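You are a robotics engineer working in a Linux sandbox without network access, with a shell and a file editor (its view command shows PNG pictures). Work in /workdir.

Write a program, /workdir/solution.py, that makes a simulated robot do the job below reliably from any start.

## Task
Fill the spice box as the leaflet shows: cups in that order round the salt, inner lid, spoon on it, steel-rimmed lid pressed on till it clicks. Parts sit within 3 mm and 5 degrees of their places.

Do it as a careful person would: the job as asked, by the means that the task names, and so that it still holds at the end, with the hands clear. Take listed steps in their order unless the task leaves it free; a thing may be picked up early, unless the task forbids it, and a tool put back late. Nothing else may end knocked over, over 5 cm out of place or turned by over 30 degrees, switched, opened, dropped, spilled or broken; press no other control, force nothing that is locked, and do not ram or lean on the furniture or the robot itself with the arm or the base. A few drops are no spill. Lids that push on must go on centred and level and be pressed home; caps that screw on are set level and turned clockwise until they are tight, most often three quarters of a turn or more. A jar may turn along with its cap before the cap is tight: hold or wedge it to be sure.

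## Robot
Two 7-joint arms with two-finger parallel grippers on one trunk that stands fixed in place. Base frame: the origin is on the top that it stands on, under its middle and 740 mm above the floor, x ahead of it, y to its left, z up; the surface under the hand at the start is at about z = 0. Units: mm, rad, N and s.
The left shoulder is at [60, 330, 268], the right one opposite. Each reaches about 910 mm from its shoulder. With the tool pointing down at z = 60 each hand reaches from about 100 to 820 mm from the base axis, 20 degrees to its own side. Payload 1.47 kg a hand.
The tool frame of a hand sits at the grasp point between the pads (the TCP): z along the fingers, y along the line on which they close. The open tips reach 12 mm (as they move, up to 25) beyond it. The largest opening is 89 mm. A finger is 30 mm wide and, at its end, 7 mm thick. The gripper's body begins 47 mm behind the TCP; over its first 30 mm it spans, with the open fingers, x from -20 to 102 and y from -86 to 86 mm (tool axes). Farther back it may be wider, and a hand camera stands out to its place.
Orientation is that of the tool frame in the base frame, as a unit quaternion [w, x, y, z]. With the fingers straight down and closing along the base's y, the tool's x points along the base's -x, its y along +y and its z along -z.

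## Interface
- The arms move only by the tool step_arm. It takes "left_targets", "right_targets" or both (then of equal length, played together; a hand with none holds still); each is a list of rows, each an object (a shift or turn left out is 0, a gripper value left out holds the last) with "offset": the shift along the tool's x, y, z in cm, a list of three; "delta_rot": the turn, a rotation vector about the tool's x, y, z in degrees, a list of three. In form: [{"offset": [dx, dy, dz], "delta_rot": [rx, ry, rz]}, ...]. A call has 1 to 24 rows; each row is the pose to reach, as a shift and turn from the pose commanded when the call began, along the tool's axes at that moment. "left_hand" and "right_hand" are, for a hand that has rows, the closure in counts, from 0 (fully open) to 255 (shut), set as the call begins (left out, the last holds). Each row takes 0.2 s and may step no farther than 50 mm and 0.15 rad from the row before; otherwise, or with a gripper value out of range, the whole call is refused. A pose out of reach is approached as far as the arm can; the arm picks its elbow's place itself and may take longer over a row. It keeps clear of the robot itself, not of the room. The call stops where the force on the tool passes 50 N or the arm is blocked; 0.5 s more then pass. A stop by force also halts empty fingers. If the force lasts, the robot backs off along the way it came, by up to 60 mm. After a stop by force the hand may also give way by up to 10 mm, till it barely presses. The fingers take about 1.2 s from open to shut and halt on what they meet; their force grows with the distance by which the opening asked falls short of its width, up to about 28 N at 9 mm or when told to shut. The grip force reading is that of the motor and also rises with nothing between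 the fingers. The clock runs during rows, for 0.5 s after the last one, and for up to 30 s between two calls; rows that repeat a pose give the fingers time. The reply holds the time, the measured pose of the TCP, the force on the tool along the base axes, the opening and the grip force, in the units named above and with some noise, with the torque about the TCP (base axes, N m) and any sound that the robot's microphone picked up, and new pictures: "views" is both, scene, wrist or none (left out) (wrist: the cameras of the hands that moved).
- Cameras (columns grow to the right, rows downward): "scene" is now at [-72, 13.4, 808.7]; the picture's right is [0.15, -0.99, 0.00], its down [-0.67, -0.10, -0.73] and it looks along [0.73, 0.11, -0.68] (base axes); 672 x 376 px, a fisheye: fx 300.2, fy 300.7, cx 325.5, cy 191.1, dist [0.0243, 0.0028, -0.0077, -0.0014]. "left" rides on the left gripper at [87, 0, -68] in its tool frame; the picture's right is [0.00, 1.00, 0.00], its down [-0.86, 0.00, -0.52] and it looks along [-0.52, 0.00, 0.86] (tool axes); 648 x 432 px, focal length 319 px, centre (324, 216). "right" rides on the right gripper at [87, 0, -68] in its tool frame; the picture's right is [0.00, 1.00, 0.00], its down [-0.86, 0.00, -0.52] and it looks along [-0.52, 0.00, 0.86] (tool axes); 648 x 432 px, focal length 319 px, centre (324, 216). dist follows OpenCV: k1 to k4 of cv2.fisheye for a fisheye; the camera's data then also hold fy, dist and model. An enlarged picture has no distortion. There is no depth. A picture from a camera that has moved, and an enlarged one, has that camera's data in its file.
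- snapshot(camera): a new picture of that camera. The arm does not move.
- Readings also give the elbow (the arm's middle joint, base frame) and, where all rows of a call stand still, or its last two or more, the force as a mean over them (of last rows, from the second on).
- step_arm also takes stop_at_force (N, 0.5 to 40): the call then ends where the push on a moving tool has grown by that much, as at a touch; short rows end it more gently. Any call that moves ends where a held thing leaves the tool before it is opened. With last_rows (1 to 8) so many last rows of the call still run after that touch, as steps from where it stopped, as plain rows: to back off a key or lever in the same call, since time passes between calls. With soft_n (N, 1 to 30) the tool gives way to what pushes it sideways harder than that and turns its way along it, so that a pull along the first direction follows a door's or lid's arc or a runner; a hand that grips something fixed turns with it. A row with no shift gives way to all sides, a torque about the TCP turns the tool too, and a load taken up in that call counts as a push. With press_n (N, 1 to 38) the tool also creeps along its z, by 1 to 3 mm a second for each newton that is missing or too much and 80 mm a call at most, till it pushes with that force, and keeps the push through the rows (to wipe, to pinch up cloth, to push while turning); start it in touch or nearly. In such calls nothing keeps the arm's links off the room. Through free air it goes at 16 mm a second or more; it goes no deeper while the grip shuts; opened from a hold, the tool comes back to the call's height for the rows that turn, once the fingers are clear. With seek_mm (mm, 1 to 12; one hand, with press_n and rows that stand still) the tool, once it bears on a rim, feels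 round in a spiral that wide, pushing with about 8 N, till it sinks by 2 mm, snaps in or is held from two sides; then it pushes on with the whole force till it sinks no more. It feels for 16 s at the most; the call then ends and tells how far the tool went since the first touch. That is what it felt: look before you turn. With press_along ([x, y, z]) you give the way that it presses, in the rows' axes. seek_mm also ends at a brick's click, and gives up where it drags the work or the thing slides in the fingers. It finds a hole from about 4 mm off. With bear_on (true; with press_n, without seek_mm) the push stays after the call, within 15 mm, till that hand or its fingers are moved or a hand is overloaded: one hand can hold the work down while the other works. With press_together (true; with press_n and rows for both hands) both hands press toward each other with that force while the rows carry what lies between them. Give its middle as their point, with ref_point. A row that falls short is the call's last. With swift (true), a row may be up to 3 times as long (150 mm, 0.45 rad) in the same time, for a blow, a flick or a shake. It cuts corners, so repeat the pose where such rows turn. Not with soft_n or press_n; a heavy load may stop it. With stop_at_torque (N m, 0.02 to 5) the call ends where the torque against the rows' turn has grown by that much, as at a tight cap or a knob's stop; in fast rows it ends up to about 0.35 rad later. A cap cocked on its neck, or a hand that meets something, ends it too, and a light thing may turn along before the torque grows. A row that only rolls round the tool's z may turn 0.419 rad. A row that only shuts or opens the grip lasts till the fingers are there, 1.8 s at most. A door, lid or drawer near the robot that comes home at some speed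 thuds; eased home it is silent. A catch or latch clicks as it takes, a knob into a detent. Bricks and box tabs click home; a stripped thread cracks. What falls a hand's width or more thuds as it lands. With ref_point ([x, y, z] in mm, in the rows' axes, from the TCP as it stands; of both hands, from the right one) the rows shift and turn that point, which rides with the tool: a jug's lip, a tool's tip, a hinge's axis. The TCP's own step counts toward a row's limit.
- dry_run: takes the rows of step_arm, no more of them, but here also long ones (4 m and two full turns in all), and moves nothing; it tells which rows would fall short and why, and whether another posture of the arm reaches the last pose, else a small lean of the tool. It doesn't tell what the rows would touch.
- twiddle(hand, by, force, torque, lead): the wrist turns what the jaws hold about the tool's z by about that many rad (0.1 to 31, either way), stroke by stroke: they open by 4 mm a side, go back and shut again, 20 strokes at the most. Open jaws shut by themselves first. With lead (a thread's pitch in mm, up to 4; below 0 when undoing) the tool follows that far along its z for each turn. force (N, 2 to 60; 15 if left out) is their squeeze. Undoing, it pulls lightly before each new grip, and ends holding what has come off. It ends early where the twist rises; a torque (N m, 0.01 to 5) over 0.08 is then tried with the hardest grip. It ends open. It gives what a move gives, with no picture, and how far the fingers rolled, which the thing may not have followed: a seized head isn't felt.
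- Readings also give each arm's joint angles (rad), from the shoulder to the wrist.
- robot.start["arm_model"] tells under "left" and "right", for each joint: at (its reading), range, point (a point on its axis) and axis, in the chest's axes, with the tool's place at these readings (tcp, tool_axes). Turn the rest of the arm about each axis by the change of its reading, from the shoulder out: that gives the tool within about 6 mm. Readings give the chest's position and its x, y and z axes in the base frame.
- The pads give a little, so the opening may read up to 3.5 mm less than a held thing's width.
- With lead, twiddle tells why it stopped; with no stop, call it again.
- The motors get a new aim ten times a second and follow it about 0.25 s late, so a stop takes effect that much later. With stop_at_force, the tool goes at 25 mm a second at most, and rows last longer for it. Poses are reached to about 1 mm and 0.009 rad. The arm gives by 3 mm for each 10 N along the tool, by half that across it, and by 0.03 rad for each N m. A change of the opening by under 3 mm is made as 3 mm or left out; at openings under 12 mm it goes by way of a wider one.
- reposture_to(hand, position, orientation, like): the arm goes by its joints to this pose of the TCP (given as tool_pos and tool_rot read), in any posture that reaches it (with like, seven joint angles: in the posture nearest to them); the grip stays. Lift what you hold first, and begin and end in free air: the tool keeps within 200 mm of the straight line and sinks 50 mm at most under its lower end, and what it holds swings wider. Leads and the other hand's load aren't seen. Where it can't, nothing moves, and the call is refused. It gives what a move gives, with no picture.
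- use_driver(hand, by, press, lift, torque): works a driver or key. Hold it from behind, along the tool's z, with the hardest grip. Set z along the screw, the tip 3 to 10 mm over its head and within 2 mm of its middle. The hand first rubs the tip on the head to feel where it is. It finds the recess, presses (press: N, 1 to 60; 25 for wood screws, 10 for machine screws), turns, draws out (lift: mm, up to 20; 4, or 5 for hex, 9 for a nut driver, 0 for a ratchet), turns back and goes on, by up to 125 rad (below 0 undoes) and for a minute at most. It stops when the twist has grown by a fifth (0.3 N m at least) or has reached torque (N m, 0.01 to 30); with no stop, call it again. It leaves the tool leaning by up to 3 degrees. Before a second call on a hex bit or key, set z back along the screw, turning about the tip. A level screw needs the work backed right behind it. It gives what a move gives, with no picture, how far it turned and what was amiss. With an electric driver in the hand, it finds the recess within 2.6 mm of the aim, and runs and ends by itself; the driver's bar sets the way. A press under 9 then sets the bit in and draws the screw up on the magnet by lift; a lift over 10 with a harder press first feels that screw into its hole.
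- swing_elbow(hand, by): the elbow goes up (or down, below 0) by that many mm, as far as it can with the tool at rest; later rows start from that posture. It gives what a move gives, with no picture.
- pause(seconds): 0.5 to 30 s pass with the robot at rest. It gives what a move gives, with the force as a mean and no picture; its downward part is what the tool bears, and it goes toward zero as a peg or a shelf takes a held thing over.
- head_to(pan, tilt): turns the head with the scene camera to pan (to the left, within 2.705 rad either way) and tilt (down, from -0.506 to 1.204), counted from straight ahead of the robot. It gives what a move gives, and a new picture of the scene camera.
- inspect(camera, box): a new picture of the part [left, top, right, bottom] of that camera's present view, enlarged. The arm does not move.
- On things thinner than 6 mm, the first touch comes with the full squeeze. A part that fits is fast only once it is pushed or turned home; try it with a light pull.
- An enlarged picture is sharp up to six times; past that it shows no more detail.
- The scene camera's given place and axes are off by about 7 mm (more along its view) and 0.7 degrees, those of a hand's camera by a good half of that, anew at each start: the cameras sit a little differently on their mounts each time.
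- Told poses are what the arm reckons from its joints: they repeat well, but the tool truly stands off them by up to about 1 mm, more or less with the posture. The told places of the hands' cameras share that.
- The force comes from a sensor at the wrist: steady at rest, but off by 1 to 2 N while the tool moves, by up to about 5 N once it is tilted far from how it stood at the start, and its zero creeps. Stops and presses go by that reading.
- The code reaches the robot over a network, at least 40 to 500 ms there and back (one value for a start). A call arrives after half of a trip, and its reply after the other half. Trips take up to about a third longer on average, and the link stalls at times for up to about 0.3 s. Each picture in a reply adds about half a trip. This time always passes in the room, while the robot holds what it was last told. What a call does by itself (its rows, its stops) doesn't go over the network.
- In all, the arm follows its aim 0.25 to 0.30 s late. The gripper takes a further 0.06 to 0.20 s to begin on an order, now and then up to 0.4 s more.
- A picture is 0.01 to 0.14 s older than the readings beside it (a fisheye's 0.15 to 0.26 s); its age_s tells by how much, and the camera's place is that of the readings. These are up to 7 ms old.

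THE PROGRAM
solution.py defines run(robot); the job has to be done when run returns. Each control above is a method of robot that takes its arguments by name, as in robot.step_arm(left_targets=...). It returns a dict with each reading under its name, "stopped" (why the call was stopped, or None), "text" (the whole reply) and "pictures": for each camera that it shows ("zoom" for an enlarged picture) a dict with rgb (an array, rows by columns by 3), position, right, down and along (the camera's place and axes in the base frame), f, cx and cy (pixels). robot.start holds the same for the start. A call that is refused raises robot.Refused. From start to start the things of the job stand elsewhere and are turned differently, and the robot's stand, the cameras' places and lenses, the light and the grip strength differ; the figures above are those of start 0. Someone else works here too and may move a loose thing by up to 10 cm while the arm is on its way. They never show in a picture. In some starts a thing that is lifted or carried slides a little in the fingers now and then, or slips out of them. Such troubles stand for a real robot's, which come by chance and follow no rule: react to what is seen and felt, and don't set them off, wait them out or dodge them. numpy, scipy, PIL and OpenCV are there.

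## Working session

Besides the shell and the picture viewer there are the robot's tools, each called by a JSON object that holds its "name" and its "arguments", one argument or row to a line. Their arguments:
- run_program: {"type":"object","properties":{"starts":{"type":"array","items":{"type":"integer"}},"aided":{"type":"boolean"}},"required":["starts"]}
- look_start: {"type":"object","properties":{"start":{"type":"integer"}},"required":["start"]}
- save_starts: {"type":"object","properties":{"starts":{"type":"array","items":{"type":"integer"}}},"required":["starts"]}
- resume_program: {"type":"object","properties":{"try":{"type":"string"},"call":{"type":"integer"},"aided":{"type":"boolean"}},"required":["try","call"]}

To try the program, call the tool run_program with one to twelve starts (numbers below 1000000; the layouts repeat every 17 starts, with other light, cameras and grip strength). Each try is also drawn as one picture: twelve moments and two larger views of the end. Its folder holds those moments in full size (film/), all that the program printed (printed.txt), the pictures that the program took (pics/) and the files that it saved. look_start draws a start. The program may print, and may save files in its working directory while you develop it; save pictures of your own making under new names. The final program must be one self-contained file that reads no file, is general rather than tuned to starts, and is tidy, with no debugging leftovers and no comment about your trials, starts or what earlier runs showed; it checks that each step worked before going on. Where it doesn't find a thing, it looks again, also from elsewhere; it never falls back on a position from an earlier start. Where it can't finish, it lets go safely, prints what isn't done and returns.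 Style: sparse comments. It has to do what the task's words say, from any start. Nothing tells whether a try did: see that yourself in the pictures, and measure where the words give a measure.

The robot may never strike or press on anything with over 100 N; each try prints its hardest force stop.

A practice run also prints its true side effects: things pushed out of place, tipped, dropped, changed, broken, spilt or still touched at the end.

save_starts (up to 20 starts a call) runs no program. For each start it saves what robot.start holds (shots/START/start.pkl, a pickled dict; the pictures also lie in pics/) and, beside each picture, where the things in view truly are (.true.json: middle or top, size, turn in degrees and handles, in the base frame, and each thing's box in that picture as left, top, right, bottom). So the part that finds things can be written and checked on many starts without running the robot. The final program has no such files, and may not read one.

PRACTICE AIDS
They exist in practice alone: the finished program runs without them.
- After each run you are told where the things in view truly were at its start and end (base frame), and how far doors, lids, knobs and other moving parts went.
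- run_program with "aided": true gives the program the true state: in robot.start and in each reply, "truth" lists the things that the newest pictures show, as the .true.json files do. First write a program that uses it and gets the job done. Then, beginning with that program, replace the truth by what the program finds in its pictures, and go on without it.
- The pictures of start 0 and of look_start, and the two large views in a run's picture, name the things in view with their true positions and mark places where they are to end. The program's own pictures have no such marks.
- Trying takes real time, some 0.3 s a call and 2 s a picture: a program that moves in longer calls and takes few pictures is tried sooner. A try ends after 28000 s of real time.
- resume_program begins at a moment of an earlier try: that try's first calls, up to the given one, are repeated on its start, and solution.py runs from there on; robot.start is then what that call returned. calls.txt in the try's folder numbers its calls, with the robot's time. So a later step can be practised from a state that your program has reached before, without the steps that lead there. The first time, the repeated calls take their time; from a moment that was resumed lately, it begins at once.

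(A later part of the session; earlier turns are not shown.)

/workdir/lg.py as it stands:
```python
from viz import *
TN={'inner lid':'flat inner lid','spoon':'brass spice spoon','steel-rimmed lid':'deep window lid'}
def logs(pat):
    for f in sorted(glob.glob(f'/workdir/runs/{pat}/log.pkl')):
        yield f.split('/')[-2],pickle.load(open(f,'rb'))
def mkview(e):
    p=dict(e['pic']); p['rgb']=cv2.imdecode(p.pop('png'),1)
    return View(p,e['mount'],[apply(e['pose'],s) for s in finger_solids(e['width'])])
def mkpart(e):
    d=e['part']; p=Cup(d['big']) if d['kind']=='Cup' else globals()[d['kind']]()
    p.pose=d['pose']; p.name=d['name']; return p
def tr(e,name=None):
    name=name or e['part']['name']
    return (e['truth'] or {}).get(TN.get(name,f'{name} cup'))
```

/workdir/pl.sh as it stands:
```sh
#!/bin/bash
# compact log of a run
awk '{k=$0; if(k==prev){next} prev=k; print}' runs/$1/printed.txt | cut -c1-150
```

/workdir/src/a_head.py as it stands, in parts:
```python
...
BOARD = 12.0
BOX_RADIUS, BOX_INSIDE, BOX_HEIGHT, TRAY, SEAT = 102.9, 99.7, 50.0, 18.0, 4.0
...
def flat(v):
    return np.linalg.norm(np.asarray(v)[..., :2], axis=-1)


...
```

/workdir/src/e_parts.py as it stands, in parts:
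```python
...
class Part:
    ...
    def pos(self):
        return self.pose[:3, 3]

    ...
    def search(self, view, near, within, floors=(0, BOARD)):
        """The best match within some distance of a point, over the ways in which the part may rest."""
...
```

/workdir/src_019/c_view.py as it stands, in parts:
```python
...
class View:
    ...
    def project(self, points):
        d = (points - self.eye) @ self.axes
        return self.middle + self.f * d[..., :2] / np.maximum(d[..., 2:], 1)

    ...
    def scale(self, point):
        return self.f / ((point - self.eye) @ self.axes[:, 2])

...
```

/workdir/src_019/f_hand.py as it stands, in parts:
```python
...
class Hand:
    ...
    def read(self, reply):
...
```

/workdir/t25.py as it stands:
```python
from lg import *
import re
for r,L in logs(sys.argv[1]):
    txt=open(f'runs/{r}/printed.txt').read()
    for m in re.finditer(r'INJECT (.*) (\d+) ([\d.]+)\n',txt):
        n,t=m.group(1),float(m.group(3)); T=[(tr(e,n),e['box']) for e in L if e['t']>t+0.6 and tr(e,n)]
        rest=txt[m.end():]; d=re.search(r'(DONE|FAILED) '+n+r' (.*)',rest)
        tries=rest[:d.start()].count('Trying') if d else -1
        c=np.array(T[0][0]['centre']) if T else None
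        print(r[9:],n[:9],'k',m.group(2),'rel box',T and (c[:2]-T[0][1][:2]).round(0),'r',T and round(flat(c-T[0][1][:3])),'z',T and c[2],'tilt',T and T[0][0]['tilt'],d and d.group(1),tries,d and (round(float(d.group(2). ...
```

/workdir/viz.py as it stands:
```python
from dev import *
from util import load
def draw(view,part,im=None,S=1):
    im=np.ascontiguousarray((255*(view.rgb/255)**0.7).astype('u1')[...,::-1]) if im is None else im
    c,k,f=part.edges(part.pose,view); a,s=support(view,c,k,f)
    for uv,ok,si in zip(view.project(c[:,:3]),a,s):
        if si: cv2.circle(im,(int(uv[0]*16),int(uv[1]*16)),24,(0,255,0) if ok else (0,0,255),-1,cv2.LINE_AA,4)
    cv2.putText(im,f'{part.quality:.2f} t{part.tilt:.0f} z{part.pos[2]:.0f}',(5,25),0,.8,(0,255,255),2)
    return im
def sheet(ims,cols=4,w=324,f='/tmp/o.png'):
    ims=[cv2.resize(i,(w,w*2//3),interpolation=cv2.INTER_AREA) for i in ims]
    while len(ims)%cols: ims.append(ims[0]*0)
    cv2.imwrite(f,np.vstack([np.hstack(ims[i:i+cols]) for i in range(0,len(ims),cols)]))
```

{"name": "run_program", "arguments": {
  "starts": [130,131,132,133,134,135,136,137,138,139],
  "aided": true
}}

```text
start 130: the program ran to its end; ended at 590 s after 418 calls; force stops 0; side effects: none; picture: runs/020_start130/film.png
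truly, at the start (base frame, mm): round spice box middle [340.0, -150.0, 37.0], turned -90.0 degrees; turmeric cup middle [180.0, -154.0, 22.0], turned -58.0 degrees; mustard seed cup middle [149.0, 122.0, 17.0], turned -26.0 degrees; chilli powder cup middle [164.0, 213.0, 17.0], turned -29.0 degrees; urad dal cup middle [213.0, -565.0, 29.0], turned 141.0 degrees; cumin seed cup middle [506.0, -60.0, 29.0], turned -95.0 degrees; red lentil cup middle [170.0, -32.0, 17.0], turned 57.0 degrees; cardamom cup middle [490.0, -168.0, 29.0], turned 85.0 degrees; coriander seed cup middle [218.0, -455.0, 29.0], turned -180.0 degrees; salt cup middle [246.0, 254.0, 29.0], turned 12.0 degrees; flat inner lid middle [420.0, 95.0, 22.0], turned -90.0 degrees; brass spice spoon middle [308.0, -528.0, 26.0], turned -90.0 degrees; deep window lid middle [489.0, -469.0, 36.0], turned -63.0 degrees; spice box leaflet middle [645.0, 50.0, 133.0], turned -90.0 degrees; blue work board middle [370.0, -150.0, 10.0], turned -90.0 degrees
truly, at the end (base frame, mm): round spice box middle [340.0, -150.0, 37.0], turned -90.0 degrees; turmeric cup middle [407.0, -149.0, 33.0], turned -111.0 degrees; mustard seed cup middle [387.0, -102.0, 33.0], turned -12.0 degrees; chilli powder cup middle [339.0, -83.0, 33.0], turned 153.0 degrees; urad dal cup middle [293.0, -102.0, 33.0], turned -141.0 degrees; cumin seed cup middle [273.0, -149.0, 33.0], turned -123.0 degrees; red lentil cup middle [293.0, -198.0, 33.0], turned 56.0 degrees; cardamom cup middle [340.0, -218.0, 33.0], turned 13.0 degrees; coriander seed cup middle [387.0, -197.0, 33.0], turned 177.0 degrees; salt cup middle [341.0, -150.0, 33.0], turned -32.0 degrees; flat inner lid middle [341.0, -149.0, 60.0], turned -115.0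 degrees; brass spice spoon middle [290.0, -151.0, 59.0], turned -89.0 degrees; deep window lid middle [340.0, -150.0, 76.0], turned -7.0 degrees

start 131: the program ran to its end; ended at 911 s after 505 calls; force stops 0; side effects: none; picture: runs/020_start131/film.png
truly, at the start (base frame, mm): round spice box middle [340.0, -50.0, 37.0], turned -90.0 degrees; turmeric cup middle [246.0, -307.0, 29.0], turned 113.0 degrees; mustard seed cup middle [246.0, 325.0, 29.0], turned 68.0 degrees; chilli powder cup middle [179.0, 15.0, 22.0], turned 180.0 degrees; urad dal cup middle [173.0, -278.0, 17.0], turned 63.0 degrees; cumin seed cup middle [487.0, 42.0, 29.0], turned 6.0 degrees; red lentil cup middle [160.0, 74.0, 17.0], turned -81.0 degrees; cardamom cup middle [492.0, -59.0, 29.0], turned 84.0 degrees; coriander seed cup middle [177.0, -424.0, 17.0], turned -144.0 degrees; salt cup middle [153.0, 193.0, 17.0], turned 88.0 degrees; flat inner lid middle [420.0, 195.0, 22.0], turned -90.0 degrees; brass spice spoon middle [308.0, -428.0, 26.0], turned -90.0 degrees; deep window lid middle [462.0, -393.0, 36.0], turned 11.0 degrees; spice box leaflet middle [645.0, 150.0, 133.0], turned -90.0 degrees; blue work board middle [370.0, -50.0, 10.0], turned -90.0 degrees
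truly, at the end (base frame, mm): round spice box middle [340.0, -50.0, 37.0], turned -90.0 degrees; turmeric cup middle [407.0, -50.0, 33.0], turned 106.0 degrees; mustard seed cup middle [388.0, -3.0, 33.0], turned 118.0 degrees; chilli powder cup middle [340.0, 17.0, 33.0], turned -58.0 degrees; urad dal cup middle [293.0, -2.0, 33.0], turned -161.0 degrees; cumin seed cup middle [274.0, -49.0, 33.0], turned -33.0 degrees; red lentil cup middle [293.0, -97.0, 33.0], turned -104.0 degrees; cardamom cup middle [339.0, -117.0, 33.0], turned 163.0 degrees; coriander seed cup middle [388.0, -98.0, 33.0], turned -116.0 degrees; salt cup middle [340.0, -50.0, 33.0], turned 87.0 degrees; flat inner lid middle [339.0, -50.0, 60.0], turned -150.0 degrees; brass spice spoon middle [354.0, -363.0, 21.0], turned -101.0 degrees; deep window lid middle [462.0, -393.0, 36.0], turned 11.0 degrees

start 132: the program ran to its end; ended at 593 s after 410 calls; force stops 0; side effects: none; picture: runs/020_start132/film.png
truly, at the start (base frame, mm): round spice box middle [340.0, -50.0, 37.0], turned -90.0 degrees; turmeric cup middle [207.0, -241.0, 29.0], turned -62.0 degrees; mustard seed cup middle [180.0, 20.0, 22.0], turned 163.0 degrees; chilli powder cup middle [171.0, 179.0, 17.0], turned -46.0 degrees; urad dal cup middle [170.0, -329.0, 17.0], turned 114.0 degrees; cumin seed cup middle [500.0, 0.0, 29.0], turned -90.0 degrees; red lentil cup middle [277.0, 181.0, 29.0], turned 145.0 degrees; cardamom cup middle [532.0, -157.0, 29.0], turned 159.0 degrees; coriander seed cup middle [168.0, -118.0, 17.0], turned -171.0 degrees; salt cup middle [221.0, 372.0, 29.0], turned 87.0 degrees; flat inner lid middle [420.0, 195.0, 22.0], turned -90.0 degrees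; brass spice spoon middle [308.0, -428.0, 26.0], turned -90.0 degrees; deep window lid middle [495.0, -348.0, 36.0], turned 174.0 degrees; spice box leaflet middle [645.0, 150.0, 133.0], turned -90.0 degrees
truly, at the end (base frame, mm): round spice box middle [340.0, -50.0, 37.0], turned -90.0 degrees; turmeric cup middle [407.0, -49.0, 33.0], turned -89.0 degrees; mustard seed cup middle [387.0, -3.0, 33.0], turned -178.0 degrees; chilli powder cup middle [340.0, 18.0, 33.0], turned 102.0 degrees; urad dal cup middle [292.0, -2.0, 33.0], turned -126.0 degrees; cumin seed cup middle [273.0, -49.0, 33.0], turned -118.0 degrees; red lentil cup middle [292.0, -97.0, 33.0], turned 149.0 degrees; cardamom cup middle [339.0, -116.0, 33.0], turned 172.0 degrees; coriander seed cup middle [387.0, -97.0, 33.0], turned 161.0 degrees; salt cup middle [340.0, -51.0, 33.0], turned 12.0 degrees; flat inner lid middle [339.0, -50.0, 60.0], turned -129.0 degrees; brass spice spoon middle [287.0, -239.0, 18.0], turned 75.0 degrees; deep window lid middle [495.0, -348.0, 36.0], turned 174.0 degrees

start 133: the program ran to its end; ended at 583 s after 404 calls; force stops 0; side effects: none; picture: runs/020_start133/film.png
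truly, at the start (base frame, mm): round spice box middle [340.0, -150.0, 37.0], turned -90.0 degrees; turmeric cup middle [151.0, -144.0, 17.0], turned 98.0 degrees; mustard seed cup middle [176.0, 229.0, 17.0], turned 82.0 degrees; chilli powder cup middle [168.0, 135.0, 17.0], turned 101.0 degrees; cumin seed cup middle [500.0, -100.0, 29.0], turned -90.0 degrees; red lentil cup middle [153.0, 42.0, 17.0], turned 28.0 degrees; cardamom cup middle [523.0, -219.0, 29.0], turned 116.0 degrees; coriander seed cup middle [249.0, -348.0, 29.0], turned 167.0 degrees; salt cup middle [275.0, 82.0, 29.0], turned -73.0 degrees; flat inner lid middle [420.0, 95.0, 22.0], turned -90.0 degrees; brass spice spoon middle [308.0, -528.0, 26.0], turned -90.0 degrees; deep window lid middle [502.0, -440.0, 36.0], turned -166.0 degrees; spice box leaflet middle [650.0, 67.0, 133.0], turned -90.0 degrees; blue work board middle [370.0, -150.0, 10.0], turned -90.0 degrees
truly, at the end (base frame, mm): round spice box middle [340.0, -150.0, 37.0], turned -90.0 degrees; turmeric cup middle [407.0, -150.0, 33.0], turned 32.0 degrees; mustard seed cup middle [388.0, -102.0, 33.0], turned 43.0 degrees; chilli powder cup middle [340.0, -83.0, 33.0], turned 121.0 degrees; urad dal cup middle [293.0, -103.0, 33.0], turned 134.0 degrees; cumin seed cup middle [273.0, -149.0, 33.0], turned -118.0 degrees; red lentil cup middle [293.0, -197.0, 33.0], turned 6.0 degrees; cardamom cup middle [340.0, -217.0, 33.0], turned 124.0 degrees; coriander seed cup middle [388.0, -198.0, 33.0], turned 137.0 degrees; salt cup middle [341.0, -150.0, 33.0], turned -89.0 degrees; flat inner lid middle [340.0, -150.0, 60.0], turned -135.0 degrees; brass spice spoon middle [290.0, -150.0, 59.0], turned -90.0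 degrees; deep window lid middle [340.0, -150.0, 76.0], turned -121.0 degrees

start 134: the program ran to its end; ended at 897 s after 507 calls; force stops 0; side effects: none; picture: runs/020_start134/film.png
truly, at the start (base frame, mm): round spice box middle [340.0, 50.0, 37.0], turned -90.0 degrees; turmeric cup middle [173.0, -248.0, 17.0], turned 176.0 degrees; mustard seed cup middle [156.0, 248.0, 17.0], turned -20.0 degrees; chilli powder cup middle [181.0, 3.0, 17.0], turned 169.0 degrees; urad dal cup middle [147.0, -81.0, 17.0], turned -93.0 degrees; cumin seed cup middle [494.0, 132.0, 29.0], turned 119.0 degrees; red lentil cup middle [147.0, 106.0, 17.0], turned -19.0 degrees; cardamom cup middle [559.0, -38.0, 22.0], turned 94.0 degrees; coriander seed cup middle [186.0, -362.0, 23.0], turned -78.0 degrees; salt cup middle [316.0, 450.0, 29.0], turned -69.0 degrees; flat inner lid middle [420.0, 295.0, 22.0], turned -90.0 degrees; brass spice spoon middle [308.0, -328.0, 26.0], turned -90.0 degrees; deep window lid middle [506.0, -223.0, 36.0], turned 52.0 degrees; blue work board middle [370.0, 50.0, 10.0], turned -90.0 degrees; spice box leaflet middle [647.0, 247.0, 133.0], turned -89.0 degrees
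truly, at the end (base frame, mm): round spice box middle [340.0, 50.0, 37.0], turned -90.0 degrees; turmeric cup middle [406.0, 49.0, 33.0], turned 160.0 degrees; mustard seed cup middle [388.0, 97.0, 33.0], turned 11.0 degrees; chilli powder cup middle [339.0, 117.0, 33.0], turned -146.0 degrees; urad dal cup middle [293.0, 98.0, 33.0], turned -115.0 degrees; cumin seed cup middle [273.0, 51.0, 33.0], turned 88.0 degrees; red lentil cup middle [293.0, 3.0, 33.0], turned -1.0 degrees; cardamom cup middle [340.0, -18.0, 33.0], turned 126.0 degrees; coriander seed cup middle [387.0, 2.0, 33.0], turned -24.0 degrees; salt cup middle [340.0, 50.0, 33.0], turned -144.0 degrees; flat inner lid middle [340.0, 49.0, 60.0], turned -136.0 degrees; brass spice spoon middle [290.0, 47.0, 59.0], turned -90.0 degrees; deep window lid middle [340.0, 50.0, 76.0], turned 109.0 degrees

start 135: the program ran to its end; ended at 953 s after 613 calls; force stops 0; side effects: none; picture: runs/020_start135/film.png
truly, at the start (base frame, mm): round spice box middle [340.0, -50.0, 37.0], turned -90.0 degrees; turmeric cup middle [247.0, -411.0, 29.0], turned -100.0 degrees; mustard seed cup middle [162.0, 376.0, 20.0], turned 80.0 degrees; chilli powder cup middle [166.0, -205.0, 17.0], turned 21.0 degrees; urad dal cup middle [223.0, -518.0, 20.0], turned 174.0 degrees; cumin seed cup middle [500.0, 0.0, 29.0], turned -90.0 degrees; red lentil cup middle [299.0, 398.0, 22.0], turned -15.0 degrees; cardamom cup middle [509.0, -134.0, 29.0], turned 93.0 degrees; coriander seed cup middle [213.0, -301.0, 29.0], turned 64.0 degrees; salt cup middle [165.0, 207.0, 17.0], turned -169.0 degrees; flat inner lid middle [420.0, 195.0, 22.0], turned -90.0 degrees; brass spice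 spoon middle [308.0, -428.0, 26.0], turned -90.0 degrees; deep window lid middle [482.0, -354.0, 36.0], turned 127.0 degrees; blue work board middle [370.0, -50.0, 10.0], turned -90.0 degrees; spice box leaflet middle [645.0, 150.0, 133.0], turned -90.0 degrees
truly, at the end (base frame, mm): round spice box middle [340.0, -50.0, 37.0], turned -90.0 degrees; turmeric cup middle [247.0, -411.0, 29.0], turned -100.0 degrees; mustard seed cup middle [250.0, 121.0, 29.0], turned -78.0 degrees; chilli powder cup middle [166.0, -205.0, 17.0], turned 21.0 degrees; urad dal cup middle [340.0, -121.0, 43.0], turned 175.0 degrees; cumin seed cup middle [500.0, 0.0, 29.0], turned -90.0 degrees; red lentil cup middle [299.0, 398.0, 22.0], turned -15.0 degrees; cardamom cup middle [509.0, -134.0, 29.0], turned 93.0 degrees; coriander seed cup middle [213.0, -301.0, 29.0], turned 64.0 degrees; salt cup middle [340.0, -50.0, 33.0], turned -154.0 degrees; flat inner lid middle [420.0, 195.0, 22.0], turned -90.0 degrees; brass spice spoon middle [308.0, -428.0, 26.0], turned -90.0 degrees; deep window lid middle [482.0, -354.0, 36.0], turned 127.0 degrees

start 136: the program ran to its end; ended at 655 s after 438 calls; force stops 0; side effects: none; picture: runs/020_start136/film.png
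truly, at the start (base frame, mm): round spice box middle [340.0, -50.0, 37.0], turned -90.0 degrees; turmeric cup middle [215.0, -207.0, 29.0], turned 28.0 degrees; mustard seed cup middle [156.0, -17.0, 17.0], turned -114.0 degrees; chilli powder cup middle [184.0, 297.0, 23.0], turned -128.0 degrees; urad dal cup middle [179.0, -331.0, 17.0], turned 117.0 degrees; cumin seed cup middle [500.0, 0.0, 29.0], turned -90.0 degrees; red lentil cup middle [237.0, 146.0, 29.0], turned 2.0 degrees; cardamom cup middle [495.0, -65.0, 29.0], turned -103.0 degrees; coriander seed cup middle [286.0, -295.0, 29.0], turned 171.0 degrees; salt cup middle [301.0, 358.0, 29.0], turned 158.0 degrees; flat inner lid middle [420.0, 195.0, 22.0], turned -90.0 degrees; brass spice spoon middle [308.0, -428.0, 26.0], turned -90.0 degrees; deep window lid middle [485.0, -332.0, 36.0], turned 22.0 degrees; blue work board middle [370.0, -50.0, 10.0], turned -90.0 degrees; spice box leaflet middle [646.0, 161.0, 133.0], turned -90.0 degrees
truly, at the end (base frame, mm): round spice box middle [340.0, -50.0, 37.0], turned -90.0 degrees; turmeric cup middle [407.0, -50.0, 33.0], turned -2.0 degrees; mustard seed cup middle [388.0, -3.0, 33.0], turned -30.0 degrees; chilli powder cup middle [339.0, 16.0, 33.0], turned -70.0 degrees; urad dal cup middle [292.0, -2.0, 33.0], turned -92.0 degrees; cumin seed cup middle [272.0, -49.0, 33.0], turned -72.0 degrees; red lentil cup middle [293.0, -97.0, 33.0], turned -14.0 degrees; cardamom cup middle [339.0, -117.0, 33.0], turned -149.0 degrees; coriander seed cup middle [387.0, -98.0, 33.0], turned -155.0 degrees; salt cup middle [340.0, -50.0, 33.0], turned 83.0 degrees; flat inner lid middle [340.0, -51.0, 60.0], turned -140.0 degrees; brass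 spice spoon middle [290.0, -50.0, 59.0], turned -90.0 degrees; deep window lid middle [340.0, -50.0, 76.0], turned 59.0 degrees

start 137: the program ran to its end; ended at 469 s after 340 calls; force stops 0; side effects: none; picture: runs/020_start137/film.png
truly, at the start (base frame, mm): round spice box middle [340.0, -150.0, 37.0], turned -90.0 degrees; turmeric cup middle [217.0, -576.0, 29.0], turned -70.0 degrees; mustard seed cup middle [215.0, 215.0, 29.0], turned 87.0 degrees; chilli powder cup middle [254.0, 79.0, 29.0], turned -96.0 degrees; cumin seed cup middle [484.0, -52.0, 29.0], turned 168.0 degrees; red lentil cup middle [172.0, 15.0, 17.0], turned -103.0 degrees; cardamom cup middle [509.0, -192.0, 29.0], turned 73.0 degrees; coriander seed cup middle [152.0, -238.0, 17.0], turned -83.0 degrees; salt cup middle [233.0, 294.0, 25.0], turned 171.0 degrees; flat inner lid middle [420.0, 95.0, 22.0], turned -90.0 degrees; brass spice spoon middle [308.0, -528.0, 26.0], turned -90.0 degrees; deep window lid middle [480.0, -381.0, 36.0], turned 90.0 degrees; spice box leaflet middle [645.0, 50.0, 133.0], turned -90.0 degrees; blue work board middle [370.0, -150.0, 10.0], turned -90.0 degrees
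truly, at the end (base frame, mm): round spice box middle [340.0, -150.0, 37.0], turned -90.0 degrees; turmeric cup middle [407.0, -150.0, 33.0], turned 20.0 degrees; mustard seed cup middle [388.0, -102.0, 33.0], turned 160.0 degrees; chilli powder cup middle [340.0, -83.0, 33.0], turned -92.0 degrees; urad dal cup middle [293.0, -102.0, 33.0], turned 170.0 degrees; cumin seed cup middle [274.0, -150.0, 33.0], turned 141.0 degrees; red lentil cup middle [293.0, -198.0, 33.0], turned -98.0 degrees; cardamom cup middle [339.0, -217.0, 33.0], turned 17.0 degrees; coriander seed cup middle [388.0, -196.0, 33.0], turned 162.0 degrees; salt cup middle [340.0, -150.0, 33.0], turned 65.0 degrees; flat inner lid middle [341.0, -150.0, 60.0], turned -120.0 degrees; brass spice spoon middle [355.0, -434.0, 18.0], turned -97.0 degrees; deep window lid middle [482.0, -380.0, 36.0], turned 90.0 degrees

start 138: the program ran to its end; ended at 667 s after 446 calls; force stops 1, the hardest at 50 N; side effects: none; picture: runs/020_start138/film.png
truly, at the start (base frame, mm): round spice box middle [340.0, -50.0, 37.0], turned -90.0 degrees; turmeric cup middle [174.0, -294.0, 17.0], turned 2.0 degrees; mustard seed cup middle [174.0, 172.0, 17.0], turned 60.0 degrees; chilli powder cup middle [181.0, 40.0, 22.0], turned 101.0 degrees; cumin seed cup middle [489.0, 14.0, 29.0], turned 14.0 degrees; red lentil cup middle [272.0, 277.0, 29.0], turned 138.0 degrees; cardamom cup middle [559.0, -147.0, 22.0], turned -172.0 degrees; coriander seed cup middle [185.0, -102.0, 23.0], turned 37.0 degrees; salt cup middle [217.0, 378.0, 29.0], turned -173.0 degrees; flat inner lid middle [420.0, 195.0, 22.0], turned -90.0 degrees; brass spice spoon middle [308.0, -428.0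, 26.0], turned -90.0 degrees; deep window lid middle [425.0, -295.0, 36.0], turned -90.0 degrees; blue work board middle [370.0, -50.0, 10.0], turned -90.0 degrees; spice box leaflet middle [645.0, 150.0, 133.0], turned -90.0 degrees
truly, at the end (base frame, mm): round spice box middle [340.0, -50.0, 37.0], turned -90.0 degrees; turmeric cup middle [407.0, -50.0, 33.0], turned 18.0 degrees; mustard seed cup middle [388.0, -2.0, 33.0], turned 31.0 degrees; chilli powder cup middle [340.0, 18.0, 33.0], turned 176.0 degrees; urad dal cup middle [293.0, -2.0, 33.0], turned 49.0 degrees; cumin seed cup middle [272.0, -50.0, 33.0], turned -12.0 degrees; red lentil cup middle [292.0, -97.0, 33.0], turned 13.0 degrees; cardamom cup middle [341.0, -117.0, 33.0], turned -140.0 degrees; coriander seed cup middle [388.0, -97.0, 33.0], turned 167.0 degrees; salt cup middle [340.0, -50.0, 33.0], turned 112.0 degrees; flat inner lid middle [340.0, -51.0, 60.0], turned -151.0 degrees; brass spice spoon middle [335.0, -395.0, 18.0], turned -63.0 degrees; deep window lid middle [425.0, -295.0, 36.0], turned -90.0 degrees

start 139: the program ran to its end; ended at 818 s after 444 calls; force stops 0; side effects: none; picture: runs/020_start139/film.png
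truly, at the start (base frame, mm): round spice box middle [340.0, -100.0, 37.0], turned -90.0 degrees; turmeric cup middle [207.0, -265.0, 29.0], turned 123.0 degrees; mustard seed cup middle [254.0, 164.0, 29.0], turned 151.0 degrees; chilli powder cup middle [181.0, 49.0, 22.0], turned -77.0 degrees; cumin seed cup middle [500.0, -50.0, 29.0], turned -90.0 degrees; red lentil cup middle [256.0, 294.0, 29.0], turned 72.0 degrees; cardamom cup middle [500.0, -150.0, 29.0], turned -90.0 degrees; coriander seed cup middle [159.0, -99.0, 17.0], turned -79.0 degrees; salt cup middle [167.0, 148.0, 17.0], turned 5.0 degrees; flat inner lid middle [432.0, 202.0, 22.0], turned 93.0 degrees; brass spice spoon middle [308.0, -478.0, 26.0], turned -90.0 degrees; deep window lid middle [505.0, -379.0, 36.0], turned -47.0 degrees; spice box leaflet middle [645.0, 100.0, 133.0], turned -90.0 degrees; blue work board middle [370.0, -100.0, 10.0], turned -90.0 degrees
truly, at the end (base frame, mm): round spice box middle [340.0, -100.0, 37.0], turned -90.0 degrees; turmeric cup middle [407.0, -99.0, 33.0], turned 141.0 degrees; mustard seed cup middle [386.0, -52.0, 33.0], turned 122.0 degrees; chilli powder cup middle [341.0, -32.0, 33.0], turned -53.0 degrees; urad dal cup middle [292.0, -52.0, 33.0], turned 63.0 degrees; cumin seed cup middle [273.0, -100.0, 33.0], turned -72.0 degrees; red lentil cup middle [293.0, -147.0, 33.0], turned -47.0 degrees; cardamom cup middle [340.0, -167.0, 33.0], turned -132.0 degrees; coriander seed cup middle [387.0, -147.0, 33.0], turned -45.0 degrees; salt cup middle [341.0, -101.0, 33.0], turned 5.0 degrees; flat inner lid middle [340.0, -100.0, 60.0], turned 30.0 degrees; brass spice spoon middle [360.0, -359.0, 18.0], turned -77.0 degrees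; deep window lid middle [505.0, -379.0, 36.0], turned -47.0 degrees
```

```bash
cd /workdir; python3 t25.py '020_*' | cut -c1-200; for s in 131 132 137 138 139; do echo == $s; ./pl.sh 020_start$s | sed -n '/INJECT spoon/,$p' | grep -v '^   see\|^ *$' | cut -c1-130 | head -12; done
```

```text
130 urad dal k 1 rel box [-276. -429.] r 510 z 17.0 tilt 0 DONE 1 46
130 inner lid k 3 rel box [ 77. 191.] r 206 z 22.0 tilt 0 DONE 1 27
130 spoon k 1 rel box [ -46. -361.] r 364 z 18.0 tilt 0 DONE 3 63
130 steel-rim k 5 rel box [ 122. -157.] r 199 z 61.0 tilt 14 DONE 1 35
131 chilli po k 6 rel box [-112.   53.] r 123 z 32.0 tilt 83 DONE 1 136
131 inner lid k 4 rel box [ 75. 165.] r 181 z 49.0 tilt 16 DONE 2 60
131 spoon k 3 rel box [  15. -314.] r 314 z 21.0 tilt 86 FAILED 7 
132 inner lid k 3 rel box [ 77. 190.] r 205 z 22.0 tilt 0 DONE 1 27
132 spoon k 1 rel box [ -37. -362.] r 364 z 18.0 tilt 179 FAILED 5 
133 inner lid k 6 rel box [ 59. 125.] r 139 z 58.0 tilt 23 DONE 1 40
133 spoon k 5 rel box [  24. -214.] r 215 z 18.0 tilt 0 DONE 4 75
133 steel-rim k 2 rel box [ 160. -249.] r 296 z 36.0 tilt 0 DONE 1 33
134 urad dal k 1 rel box [-195. -122.] r 231 z 17.0 tilt 0 DONE 3 171
134 coriander k 5 rel box [ -95. -422.] r 433 z 29.0 tilt 0 DONE 1 40
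134 inner lid k 2 rel box [ 81. 216.] r 231 z 22.0 tilt 0 DONE 1 33
134 spoon k 6 rel box [ -31. -377.] r 378 z 26.0 tilt 0 DONE 1 69
134 steel-rim k 5 rel box [ 126. -151.] r 197 z 61.0 tilt 14 DONE 1 40
135 urad dal k 6 rel box [  0. -71.] r 71 z 43.0 tilt 114 FAILED 7 
136 mustard s k 3 rel box [-127.   46.] r 135 z 29.0 tilt 0 DONE 1 35
136 inner lid k 1 rel box [ 92. 314.] r 327 z 22.0 tilt 0 DONE 1 31
136 spoon k 5 rel box [  20. -234.] r 235 z 18.0 tilt 0 DONE 3 66
136 steel-rim k 2 rel box [ 141. -213.] r 255 z 36.0 tilt 0 DONE 1 28
137 inner lid k 4 rel box [ 73. 174.] r 188 z 48.0 tilt 16 DONE 1 32
137 spoon k 3 rel box [  15. -284.] r 285 z 18.0 tilt 0 FAILED 7 
138 urad dal k 3 rel box [ -77. -379.] r 387 z 32.0 tilt 84 DONE 1 103
138 inner lid k 4 rel box [ 75. 171.] r 187 z 48.0 tilt 16 DONE 1 39
138 spoon k 1 rel box [  -4. -346.] r 346 z 18.0 tilt 0 FAILED 5 
139 chilli po k 6 rel box [-94.  85.] r 127 z 29.0 tilt 0 DONE 1 43
139 inner lid k 4 rel box [ 37. 206.] r 209 z 22.0 tilt 0 DONE 2 66
139 spoon k 4 rel box [  21. -258.] r 259 z 18.0 tilt 0 FAILED 3 
== 131
INJECT spoon 3 735.8
Trying again: injected slip
 plan spoon False right 9.3 side 258 lean 10 [-0.2 -0.4  0.1  2.6 -0.1  1.   1.7]
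   near [ 360.3 -364.5   23.6] 89.6 0.66
   grip 29.6 [ -0.1  -0.  -14.5]
Trying again: the fingers met something
 plan spoon False right 7.1 side 259 lean 5 [-0.2 -0.6  0.1  2.8 -0.1  0.9  1.6]
   near [ 360.  -364.7   25.1] 96.3 0.62
   grip 29.6 [ -0.6  -0.2 -12.1]
Trying again: the fingers met something
 plan spoon False right 12.8 side 260 lean 10 [-0.2 -0.8  0.   2.9 -0.1  0.8  1.7]
   near [ 359.7 -364.7   25.5] 100.7 0.52
== 132
INJECT spoon 1 429.2
Trying again: injected slip
 plan spoon False right 5.4 side -64 lean 46 [-0.7  0.3 -0.1  1.9  0.3  1.7  0.2]
 plan spoon True right 1.7 side -64 lean 1 [-0.3 -0.7  0.   2.9  0.   1.   0.8]
 plan spoon False right 5.5 side -65 lean 52 [-0.7  0.5 -0.1  1.7  0.3  1.8  0.2]
   near [ 299.7 -409.5   24.1] 176.7 0.51
   grip 9.2 [ 0.4 -0.3 -4.4]
   aside [0.5 0.2 0. ]
 plan spoon False right 5.4 side 268 lean 44 [-0.6 -0.1 -0.3  2.5  0.4  1.4  0.5]
   near [ 289.9 -349.2   21.4] 175.1 0.61
   grip 9.2 [-0.1  0.2  0.4]
   aside [ 1.  -0.3 -1. ]
== 137
INJECT spoon 3 441.7
Trying again: injected slip
 plan spoon True right 4.3 side 263 lean 0 [-0.3 -0.4  0.   2.7 -0.   0.9  1.4]
   near [ 355.5 -434.8   12. ] 4.4 0.89
   grip 29.6 [ -0.1  -0.3 -15.7]
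Trying again: the fingers met something
Trying again: no way to take the spoon
Trying again: no way to take the spoon
Trying again: no way to take the spoon
Trying again: no way to take the spoon
Trying again: no way to take the spoon
FAILED spoon the spoon could not be placed
== 138
INJECT spoon 1 636.8
Trying again: injected slip
 plan spoon False right 7.9 side -64 lean 39 [-0.5  0.2 -0.1  2.   0.3  1.6  0.4]
Trying again: no way to take the spoon
Trying again: no way to take the spoon
Trying again: no way to take the spoon
Trying again: no way to take the spoon
FAILED spoon the spoon could not be placed
Stopped, because the spoon could not be placed. Not done: spoon, steel-rimmed lid
== 139
INJECT spoon 4 753.5
Trying again: injected slip
 plan spoon False right 8.0 side -70 lean 37 [-0.4  0.1 -0.1  2.1  0.4  1.4  0.5]
 plan spoon True right 2.2 side -79 lean 2 [-0.1 -0.5 -0.   2.7  0.   0.9  1.3]
   near [ 361.2 -360.2   16. ] 1.7 0.86
   grip 0.0 [-0.1  0.3 -1.1]
Trying again: the fingers missed the spoon
 plan spoon True right 4.0 side -77 lean 4 [-0.1 -0.4 -0.   2.6  0.   1.   1.3]
   near [ 360.6 -360.4   15. ] 1.2 0.95
   grip 0.0 [ 0.3 -0.2 -1.1]
Trying again: the fingers missed the spoon
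FAILED spoon the spoon could not be placed
```

```bash
cd /workdir && cat > t38.py <<'E'
from lg import *
ims=[]
for a in sys.argv[1:]:
  run,name,t0,n=a.split(':')
  for r,L in logs(run):
    seen=[]
    for e in L:
        if e['part'] and (e['part']['name'] or '').startswith(name) and e['t']>float(t0) and e['stack'][0]=='zoom' and tr(e):
            v=mkview(e); t=tr(e); c=np.array(t['centre']); key=np.r_[v.eye/8,c]
            if np.linalg.norm(v.project(c)-v.size/2)>30*v.scale(c) or any(np.linalg.norm(key-s)<5 for s in seen) or len(seen)>=int(n): continue
            seen.append(key); p=mkpart(e); p.pose=None; box=e['box']
            floors=box[2]+np.array([SEAT,TRAY,38] if isinstance(p,Cup) else [38,50]) if flat(c-box[:3])<BOX_RADIUS else (0,BOARD)
            f=p.search(v,c,24,floors)
            print(run[9:],e['t'],c,t['yaw'],t['tilt'],'d',round(np.linalg.norm(v.eye-c)),'fit',f.pos.round(0),round(f.tilt),round(f.quality,2))
            im=draw(v,f); k=v.scale(c)*45
            ims.append(cv2.getRectSubPix(im,(int(3*k),int(2*k)),tuple(map(float,v.project(c)))))
sheet(ims,5,390)
E
python3 t38.py 020_start131:spoon:736:3 020_start137:spoon:442:2 020_start138:spoon:637:2 020_start139:spoon:754:3 020_start132:spoon:430:10 020_start135:urad:100:0; ./pl.sh 020_start135 | sed -n '/INJECT urad/,$p' | grep -v '^   see\|^ *$\|colour' | cut -c1-130 | head -24
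```

```text
131 751.5 [ 354. -363.   21.] -101.0 86 d 389 fit [ 363. -362.   28.] 90 0.58
131 806.0 [ 354. -363.   21.] -101.0 86 d 454 fit [ 360. -363.   24.] 85 0.77
131 816.9 [ 354. -363.   21.] -101.0 86 d 234 fit [ 358. -365.   28.] 83 0.54
137 450.9 [ 355. -434.   18.] -97.0 0 d 232 fit [ 355. -436.   14.] 0 0.94
137 453.6 [ 355. -434.   18.] -97.0 0 d 164 fit [ 356. -435.   12.] 1 0.87
138 649.8 [ 335. -395.   18.] -63.0 0 d 246 fit [ 336. -396.   15.] 1 0.76
139 768.7 [ 361. -358.   18.] -77.0 0 d 258 fit [ 357. -348.    5.] 1 0.82
139 776.2 [ 361. -358.   18.] -77.0 0 d 235 fit [ 361. -360.   14.] 1 0.94
139 780.3 [ 361. -358.   18.] -77.0 0 d 167 fit [ 361. -360.   15.] 1 0.85
132 432.5 [ 301. -411.   18.] -65.0 179 d 231 fit [ 300. -411.   17.] 162 0.78
132 442.1 [ 301. -411.   18.] -65.0 179 d 273 fit [ 297. -404.   19.] 1 0.7
132 459.8 [ 301. -411.   18.] -65.0 179 d 161 fit [ 301. -428.   27.] 92 0.51
132 480.5 [ 290. -349.   15.] -92.0 173 d 340 fit [ 289. -347.   25.] 176 0.92
132 487.9 [ 290. -349.   15.] -92.0 173 d 261 fit [ 290. -353.   24.] 174 0.79
132 493.2 [ 290. -349.   15.] -92.0 173 d 164 fit [ 290. -352.   22.] 175 0.74
132 514.0 [ 289. -239.   18.] 77.0 0 d 277 fit [ 289. -241.    9.] 1 0.76
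132 528.9 [ 289. -239.   18.] 77.0 0 d 236 fit [ 287. -239.    9.] 1 0.85
132 531.3 [ 289. -239.   18.] 77.0 0 d 164 fit [ 288. -236.   15.] 1 0.91
132 557.2 [ 289. -239.   18.] 77.0 0 d 229 fit [ 288. -237.   14.] 1 0.88
INJECT urad dal 6 303.5
Trying again: injected slip
Trying again: the urad dal was not found again
Trying again: the urad dal was not found again
Trying again: the urad dal was not found again
 plan urad dal False right 14.9 side 2 lean 27 [ 0.3 -0.5 -0.1  2.7  0.2  1.3  0. ]
Trying again: the urad dal was not found again
 plan urad dal False right 14.5 side 2 lean 27 [ 0.3 -0.5 -0.1  2.7  0.2  1.3 -0. ]
Trying again: the urad dal was not found again
 plan urad dal False right 14.6 side 2 lean 27 [ 0.3 -0.5 -0.1  2.7  0.2  1.3  0. ]
 plan urad dal False right 14.0 side 3 lean 26 [ 0.3 -0.5 -0.1  2.7  0.2  1.3  0.1]
Trying again: the urad dal was not found again
FAILED urad dal the urad dal could not be placed
Stopped, because the urad dal could not be placed. Not done: urad dal, chilli powder, mustard seed, turmeric, coriander seed, card
```

View /tmp/o.png

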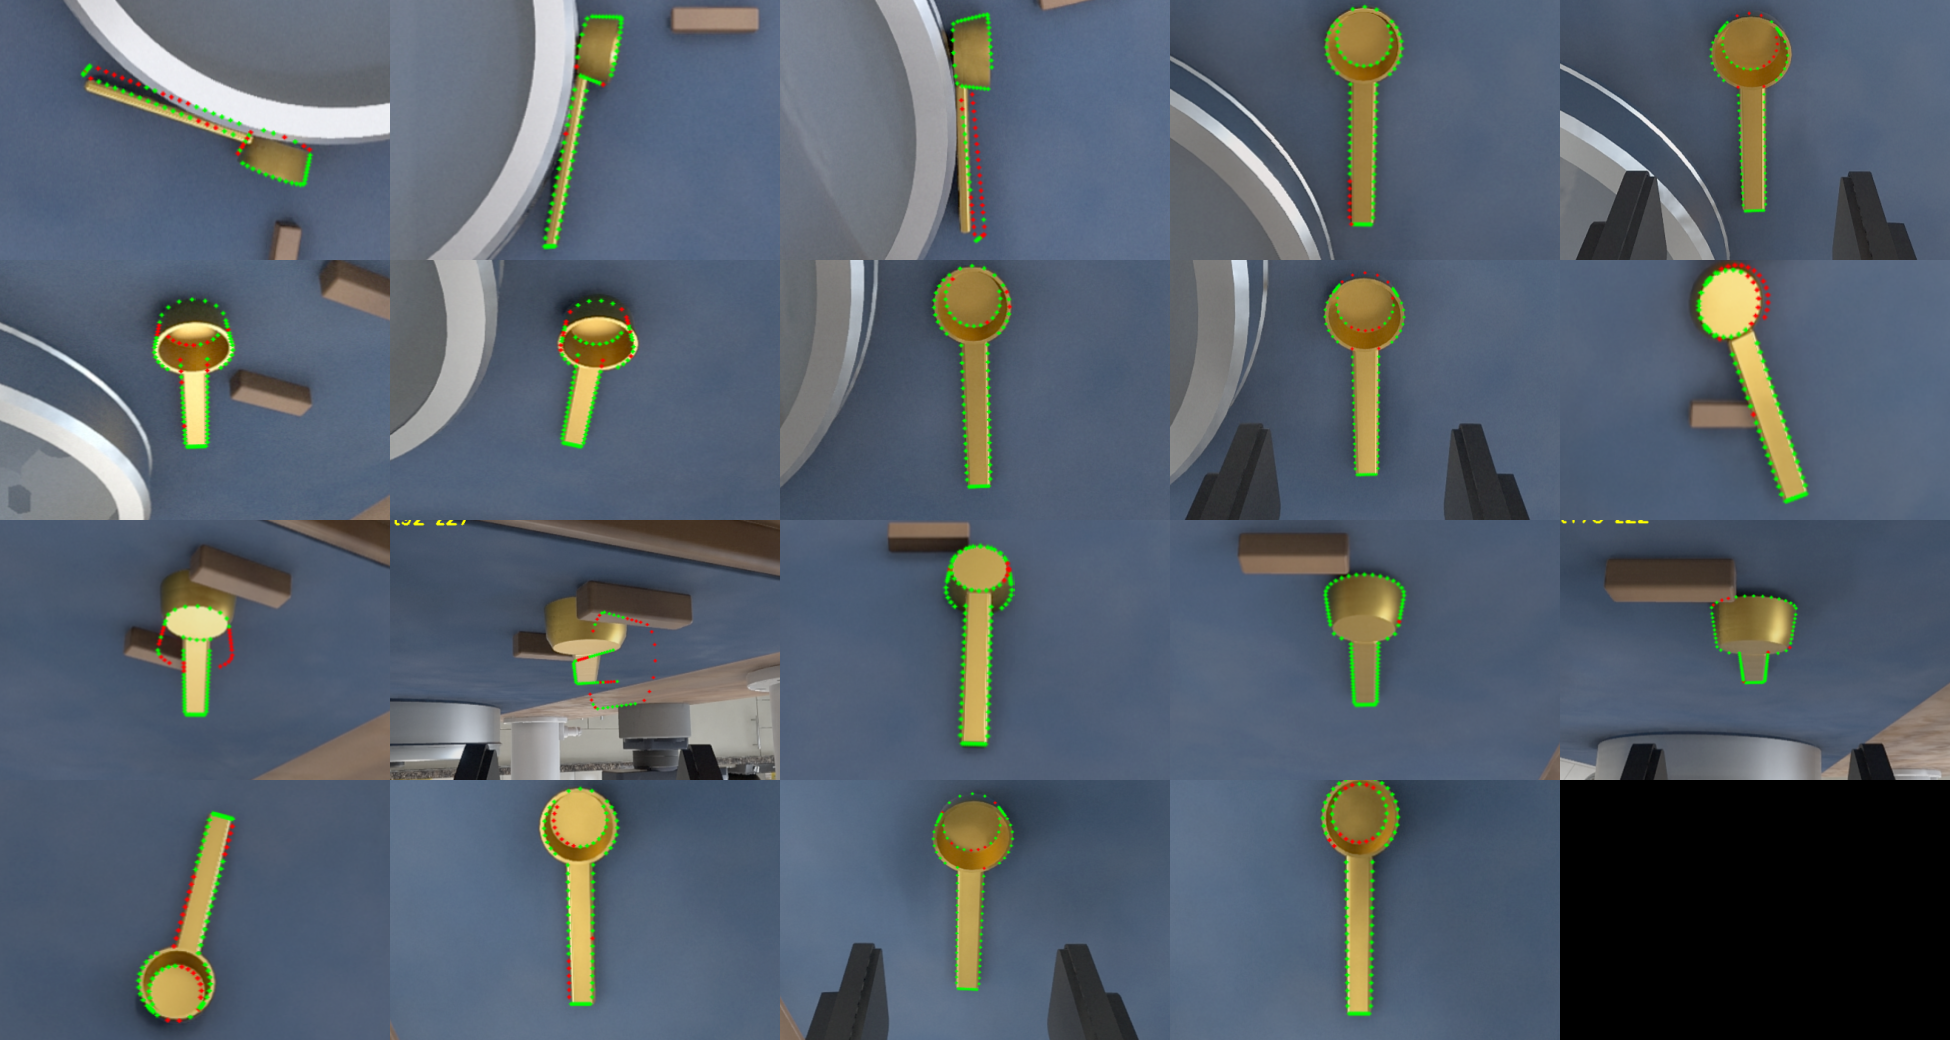

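```bash
cd /workdir && python3 t38.py 020_start135:urad:304:10; ./pl.sh 020_start132 | sed -n '/INJECT spoon/,$p' | grep -v '^   see\|^ *$\|colour' | cut -c1-110 | sed -n 13,30p;  ./pl.sh 020_start134 | sed -n '/INJECT urad/,/DONE urad/p' | grep -v '^   see\|^ *$\|colour' | cut -c1-110 | head -20
```

```text
135 370.3 [ 340. -121.   43.] 175.0 114 d 485 fit [ 342. -122.   43.] 12 0.67
 plan spoon True left 1.8 side 76 lean 1 [1.2 0.5 0.  1.5 0.  1.1 2.5]
   near [ 288.  -236.9   13.9] 1.6 0.81
   grip 0.0 [-0.   0.5 -1.6]
Trying again: the fingers missed the spoon
 plan spoon True left 3.8 side 76 lean 1 [1.2 0.6 0.  1.4 0.  1.1 2.5]
   near [ 287.9 -236.5   15.5] 1.4 0.91
   grip 0.0 [-0.   0.4  0.5]
Trying again: the fingers missed the spoon
 plan spoon True left 5.9 side 77 lean 3 [ 1.2  0.7 -0.   1.3 -0.   1.2  2.6]
   near [ 287.5 -236.4   16.4] 2.5 0.9
   grip 0.0 [-0.4 -0.3  0.2]
Trying again: the fingers missed the spoon
 plan spoon True left 6.8 side 76 lean 1 [ 1.2  0.6  0.   1.5 -0.   1.1  2.5]
   near [ 286.8 -236.3   15.3] 1.4 0.85
   grip 0.0 [-0.5 -0.1 -0.5]
Trying again: the fingers missed the spoon
FAILED spoon the spoon could not be placed
Stopped, because the spoon could not be placed. Not done: spoon, steel-rimmed lid
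INJECT urad dal 1 189.5
Trying again: injected slip
 plan urad dal True right 1.2 side 105 lean 0 [ 1.3 -0.6  0.   2.8 -0.   1.  -0.6]
   near [144.  -71.8  17.7] 0.2 0.87
   grip 43.5 [-0.3  0.3  0.5]
   STOP stopped in row 6 (right hand): the held thing left the tool; the commanded pose is now the measured on
Trying again: the urad dal slipped out of the fingers
 plan urad dal False left 5.8 side 9 lean 7 [ 1.5 -0.2 -0.1  2.4  0.1  0.9  1.4]
   near [104.4 -61.9  20.9] 82.2 0.77
   grip 43.5 [0.  0.1 0.1]
   aside [ 0.  -0.2  0.7]
 plan urad dal False left 5.7 side 233 lean 46 [ 0.7  0.1 -0.2  2.2  0.9  1.1 -2.3]
   out of reach left hand would fall short: row 14 (row 14: the arm would meet the other arm; short by 68.0 mm
 plan urad dal False left 5.8 side 233 lean 40 [ 0.8  0.1 -0.2  2.2  0.9  1.  -2.1]
   out of reach left hand would fall short: row 13, 14 (row 13: the arm would meet the other arm; short by 9.0
 plan urad dal False right 6.8 side 53 lean 10 [ 0.8 -0.3  0.   2.5 -0.   1.1 -0.1]
   near [ 268.  -138.8   31.6] 83.1 0.78
   grip 42.8 [-0.   0.5  0.3]
   aside [ 0.4  0.2 -1.4]
 plan urad dal True right 1.0 side 105 lean 0 [ 0.7 -0.6 -0.   2.8  0.   1.  -1.1]
```

View /tmp/o.png

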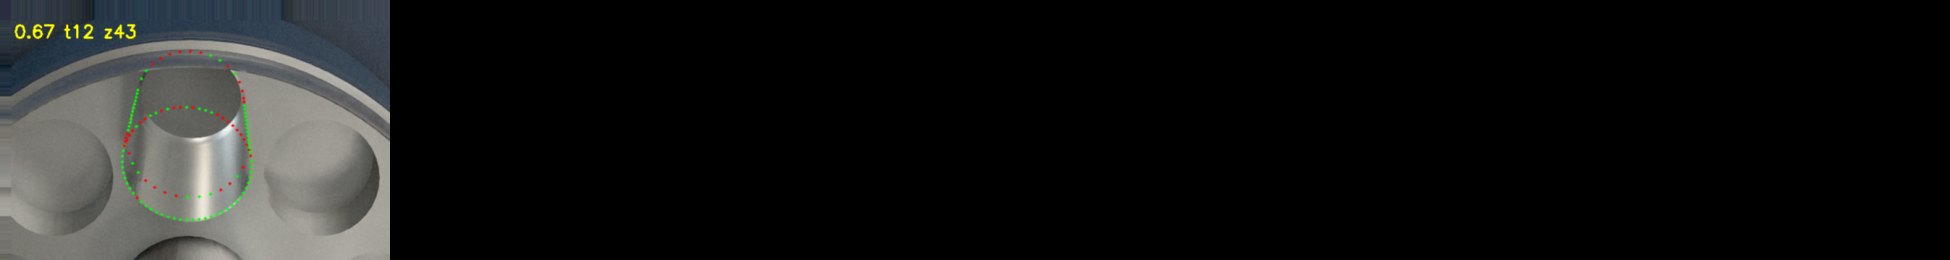

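```bash
cd /workdir && python3 - <<'E'
import re,glob
for f in sorted(glob.glob('runs/0[12][0789]_*/printed.txt')):
    L=open(f).read().split('\n'); plan=None
    for i,l in enumerate(L):
        if l.startswith(' plan'): plan=l
        if plan and 'plan spoon True' in plan and l.startswith('   near'):
            z=float(re.findall(r'-?[\d.]+',l)[2]); g=[x for x in L[i+1:i+4] if x.startswith('   grip')]
            if g:
                w,*d=map(float,re.findall(r'-?[\d.]+',g[0]))
                if z<17 or z>23 or w<5 or w>12: print(f[5:8],f[14:17],plan.split()[3],'cost',plan.split()[4],'est z',z,'short',-d[2],'w',w)
                else: print('.',round(z),end=' ')
E
```

```text
. 20 . 18 . 19 . 17 . 19 . 19 . 18 . 19 . 18 . 20 . 19 . 19 . 18 . 18 . 21 . 20 019 120 right cost 4.0 est z 11.2 short 5.9 w 0.0
019 120 right cost 4.0 est z 11.7 short 2.8 w 8.8
. 18 . 19 019 122 right cost 2.0 est z 10.3 short 6.2 w 0.0
019 122 right cost 2.2 est z 14.5 short 1.4 w 0.0
019 122 right cost 3.5 est z 10.2 short 3.8 w 9.3
. 19 . 22 020 130 right cost 1.7 est z 12.0 short 10.9 w 29.2
020 130 right cost 3.5 est z 10.9 short 10.3 w 29.6
020 130 right cost 5.6 est z 14.3 short -0.2 w 9.2
. 23 . 20 020 132 left cost 1.8 est z 13.9 short 1.6 w 0.0
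020 132 left cost 3.8 est z 15.5 short -0.5 w 0.0
020 132 left cost 5.9 est z 16.4 short -0.2 w 0.0
020 132 left cost 6.8 est z 15.3 short 0.5 w 0.0
. 21 020 133 right cost 1.1 est z 12.6 short 4.4 w 0.0
020 133 right cost 3.2 est z 14.9 short 1.2 w 0.0
020 133 right cost 5.1 est z 14.8 short 1.3 w 0.0
020 133 right cost 6.2 est z 12.8 short 1.7 w 9.2
. 23 . 18 . 19 020 136 right cost 6.0 est z 17.6 short 0.2 w 0.0
020 136 right cost 7.4 est z 13.2 short -0.4 w 9.2
. 21 020 137 right cost 4.3 est z 12.0 short 15.7 w 29.6
020 138 right cost 1.4 est z 23.5 short 1.3 w 0.0
020 138 right cost 3.3 est z 24.2 short -0.1 w 0.0
. 19 020 139 right cost 1.2 est z 23.0 short 1.7 w 0.0
020 139 right cost 3.1 est z 24.0 short 0.3 w 0.0
020 139 right cost 5.2 est z 22.6 short 1.3 w 0.0
020 139 right cost 6.1 est z 23.8 short 0.9 w 0.0
. 22 020 139 right cost 2.2 est z 16.0 short 1.1 w 0.0
020 139 right cost 4.0 est z 15.0 short 1.1 w 0.0
```

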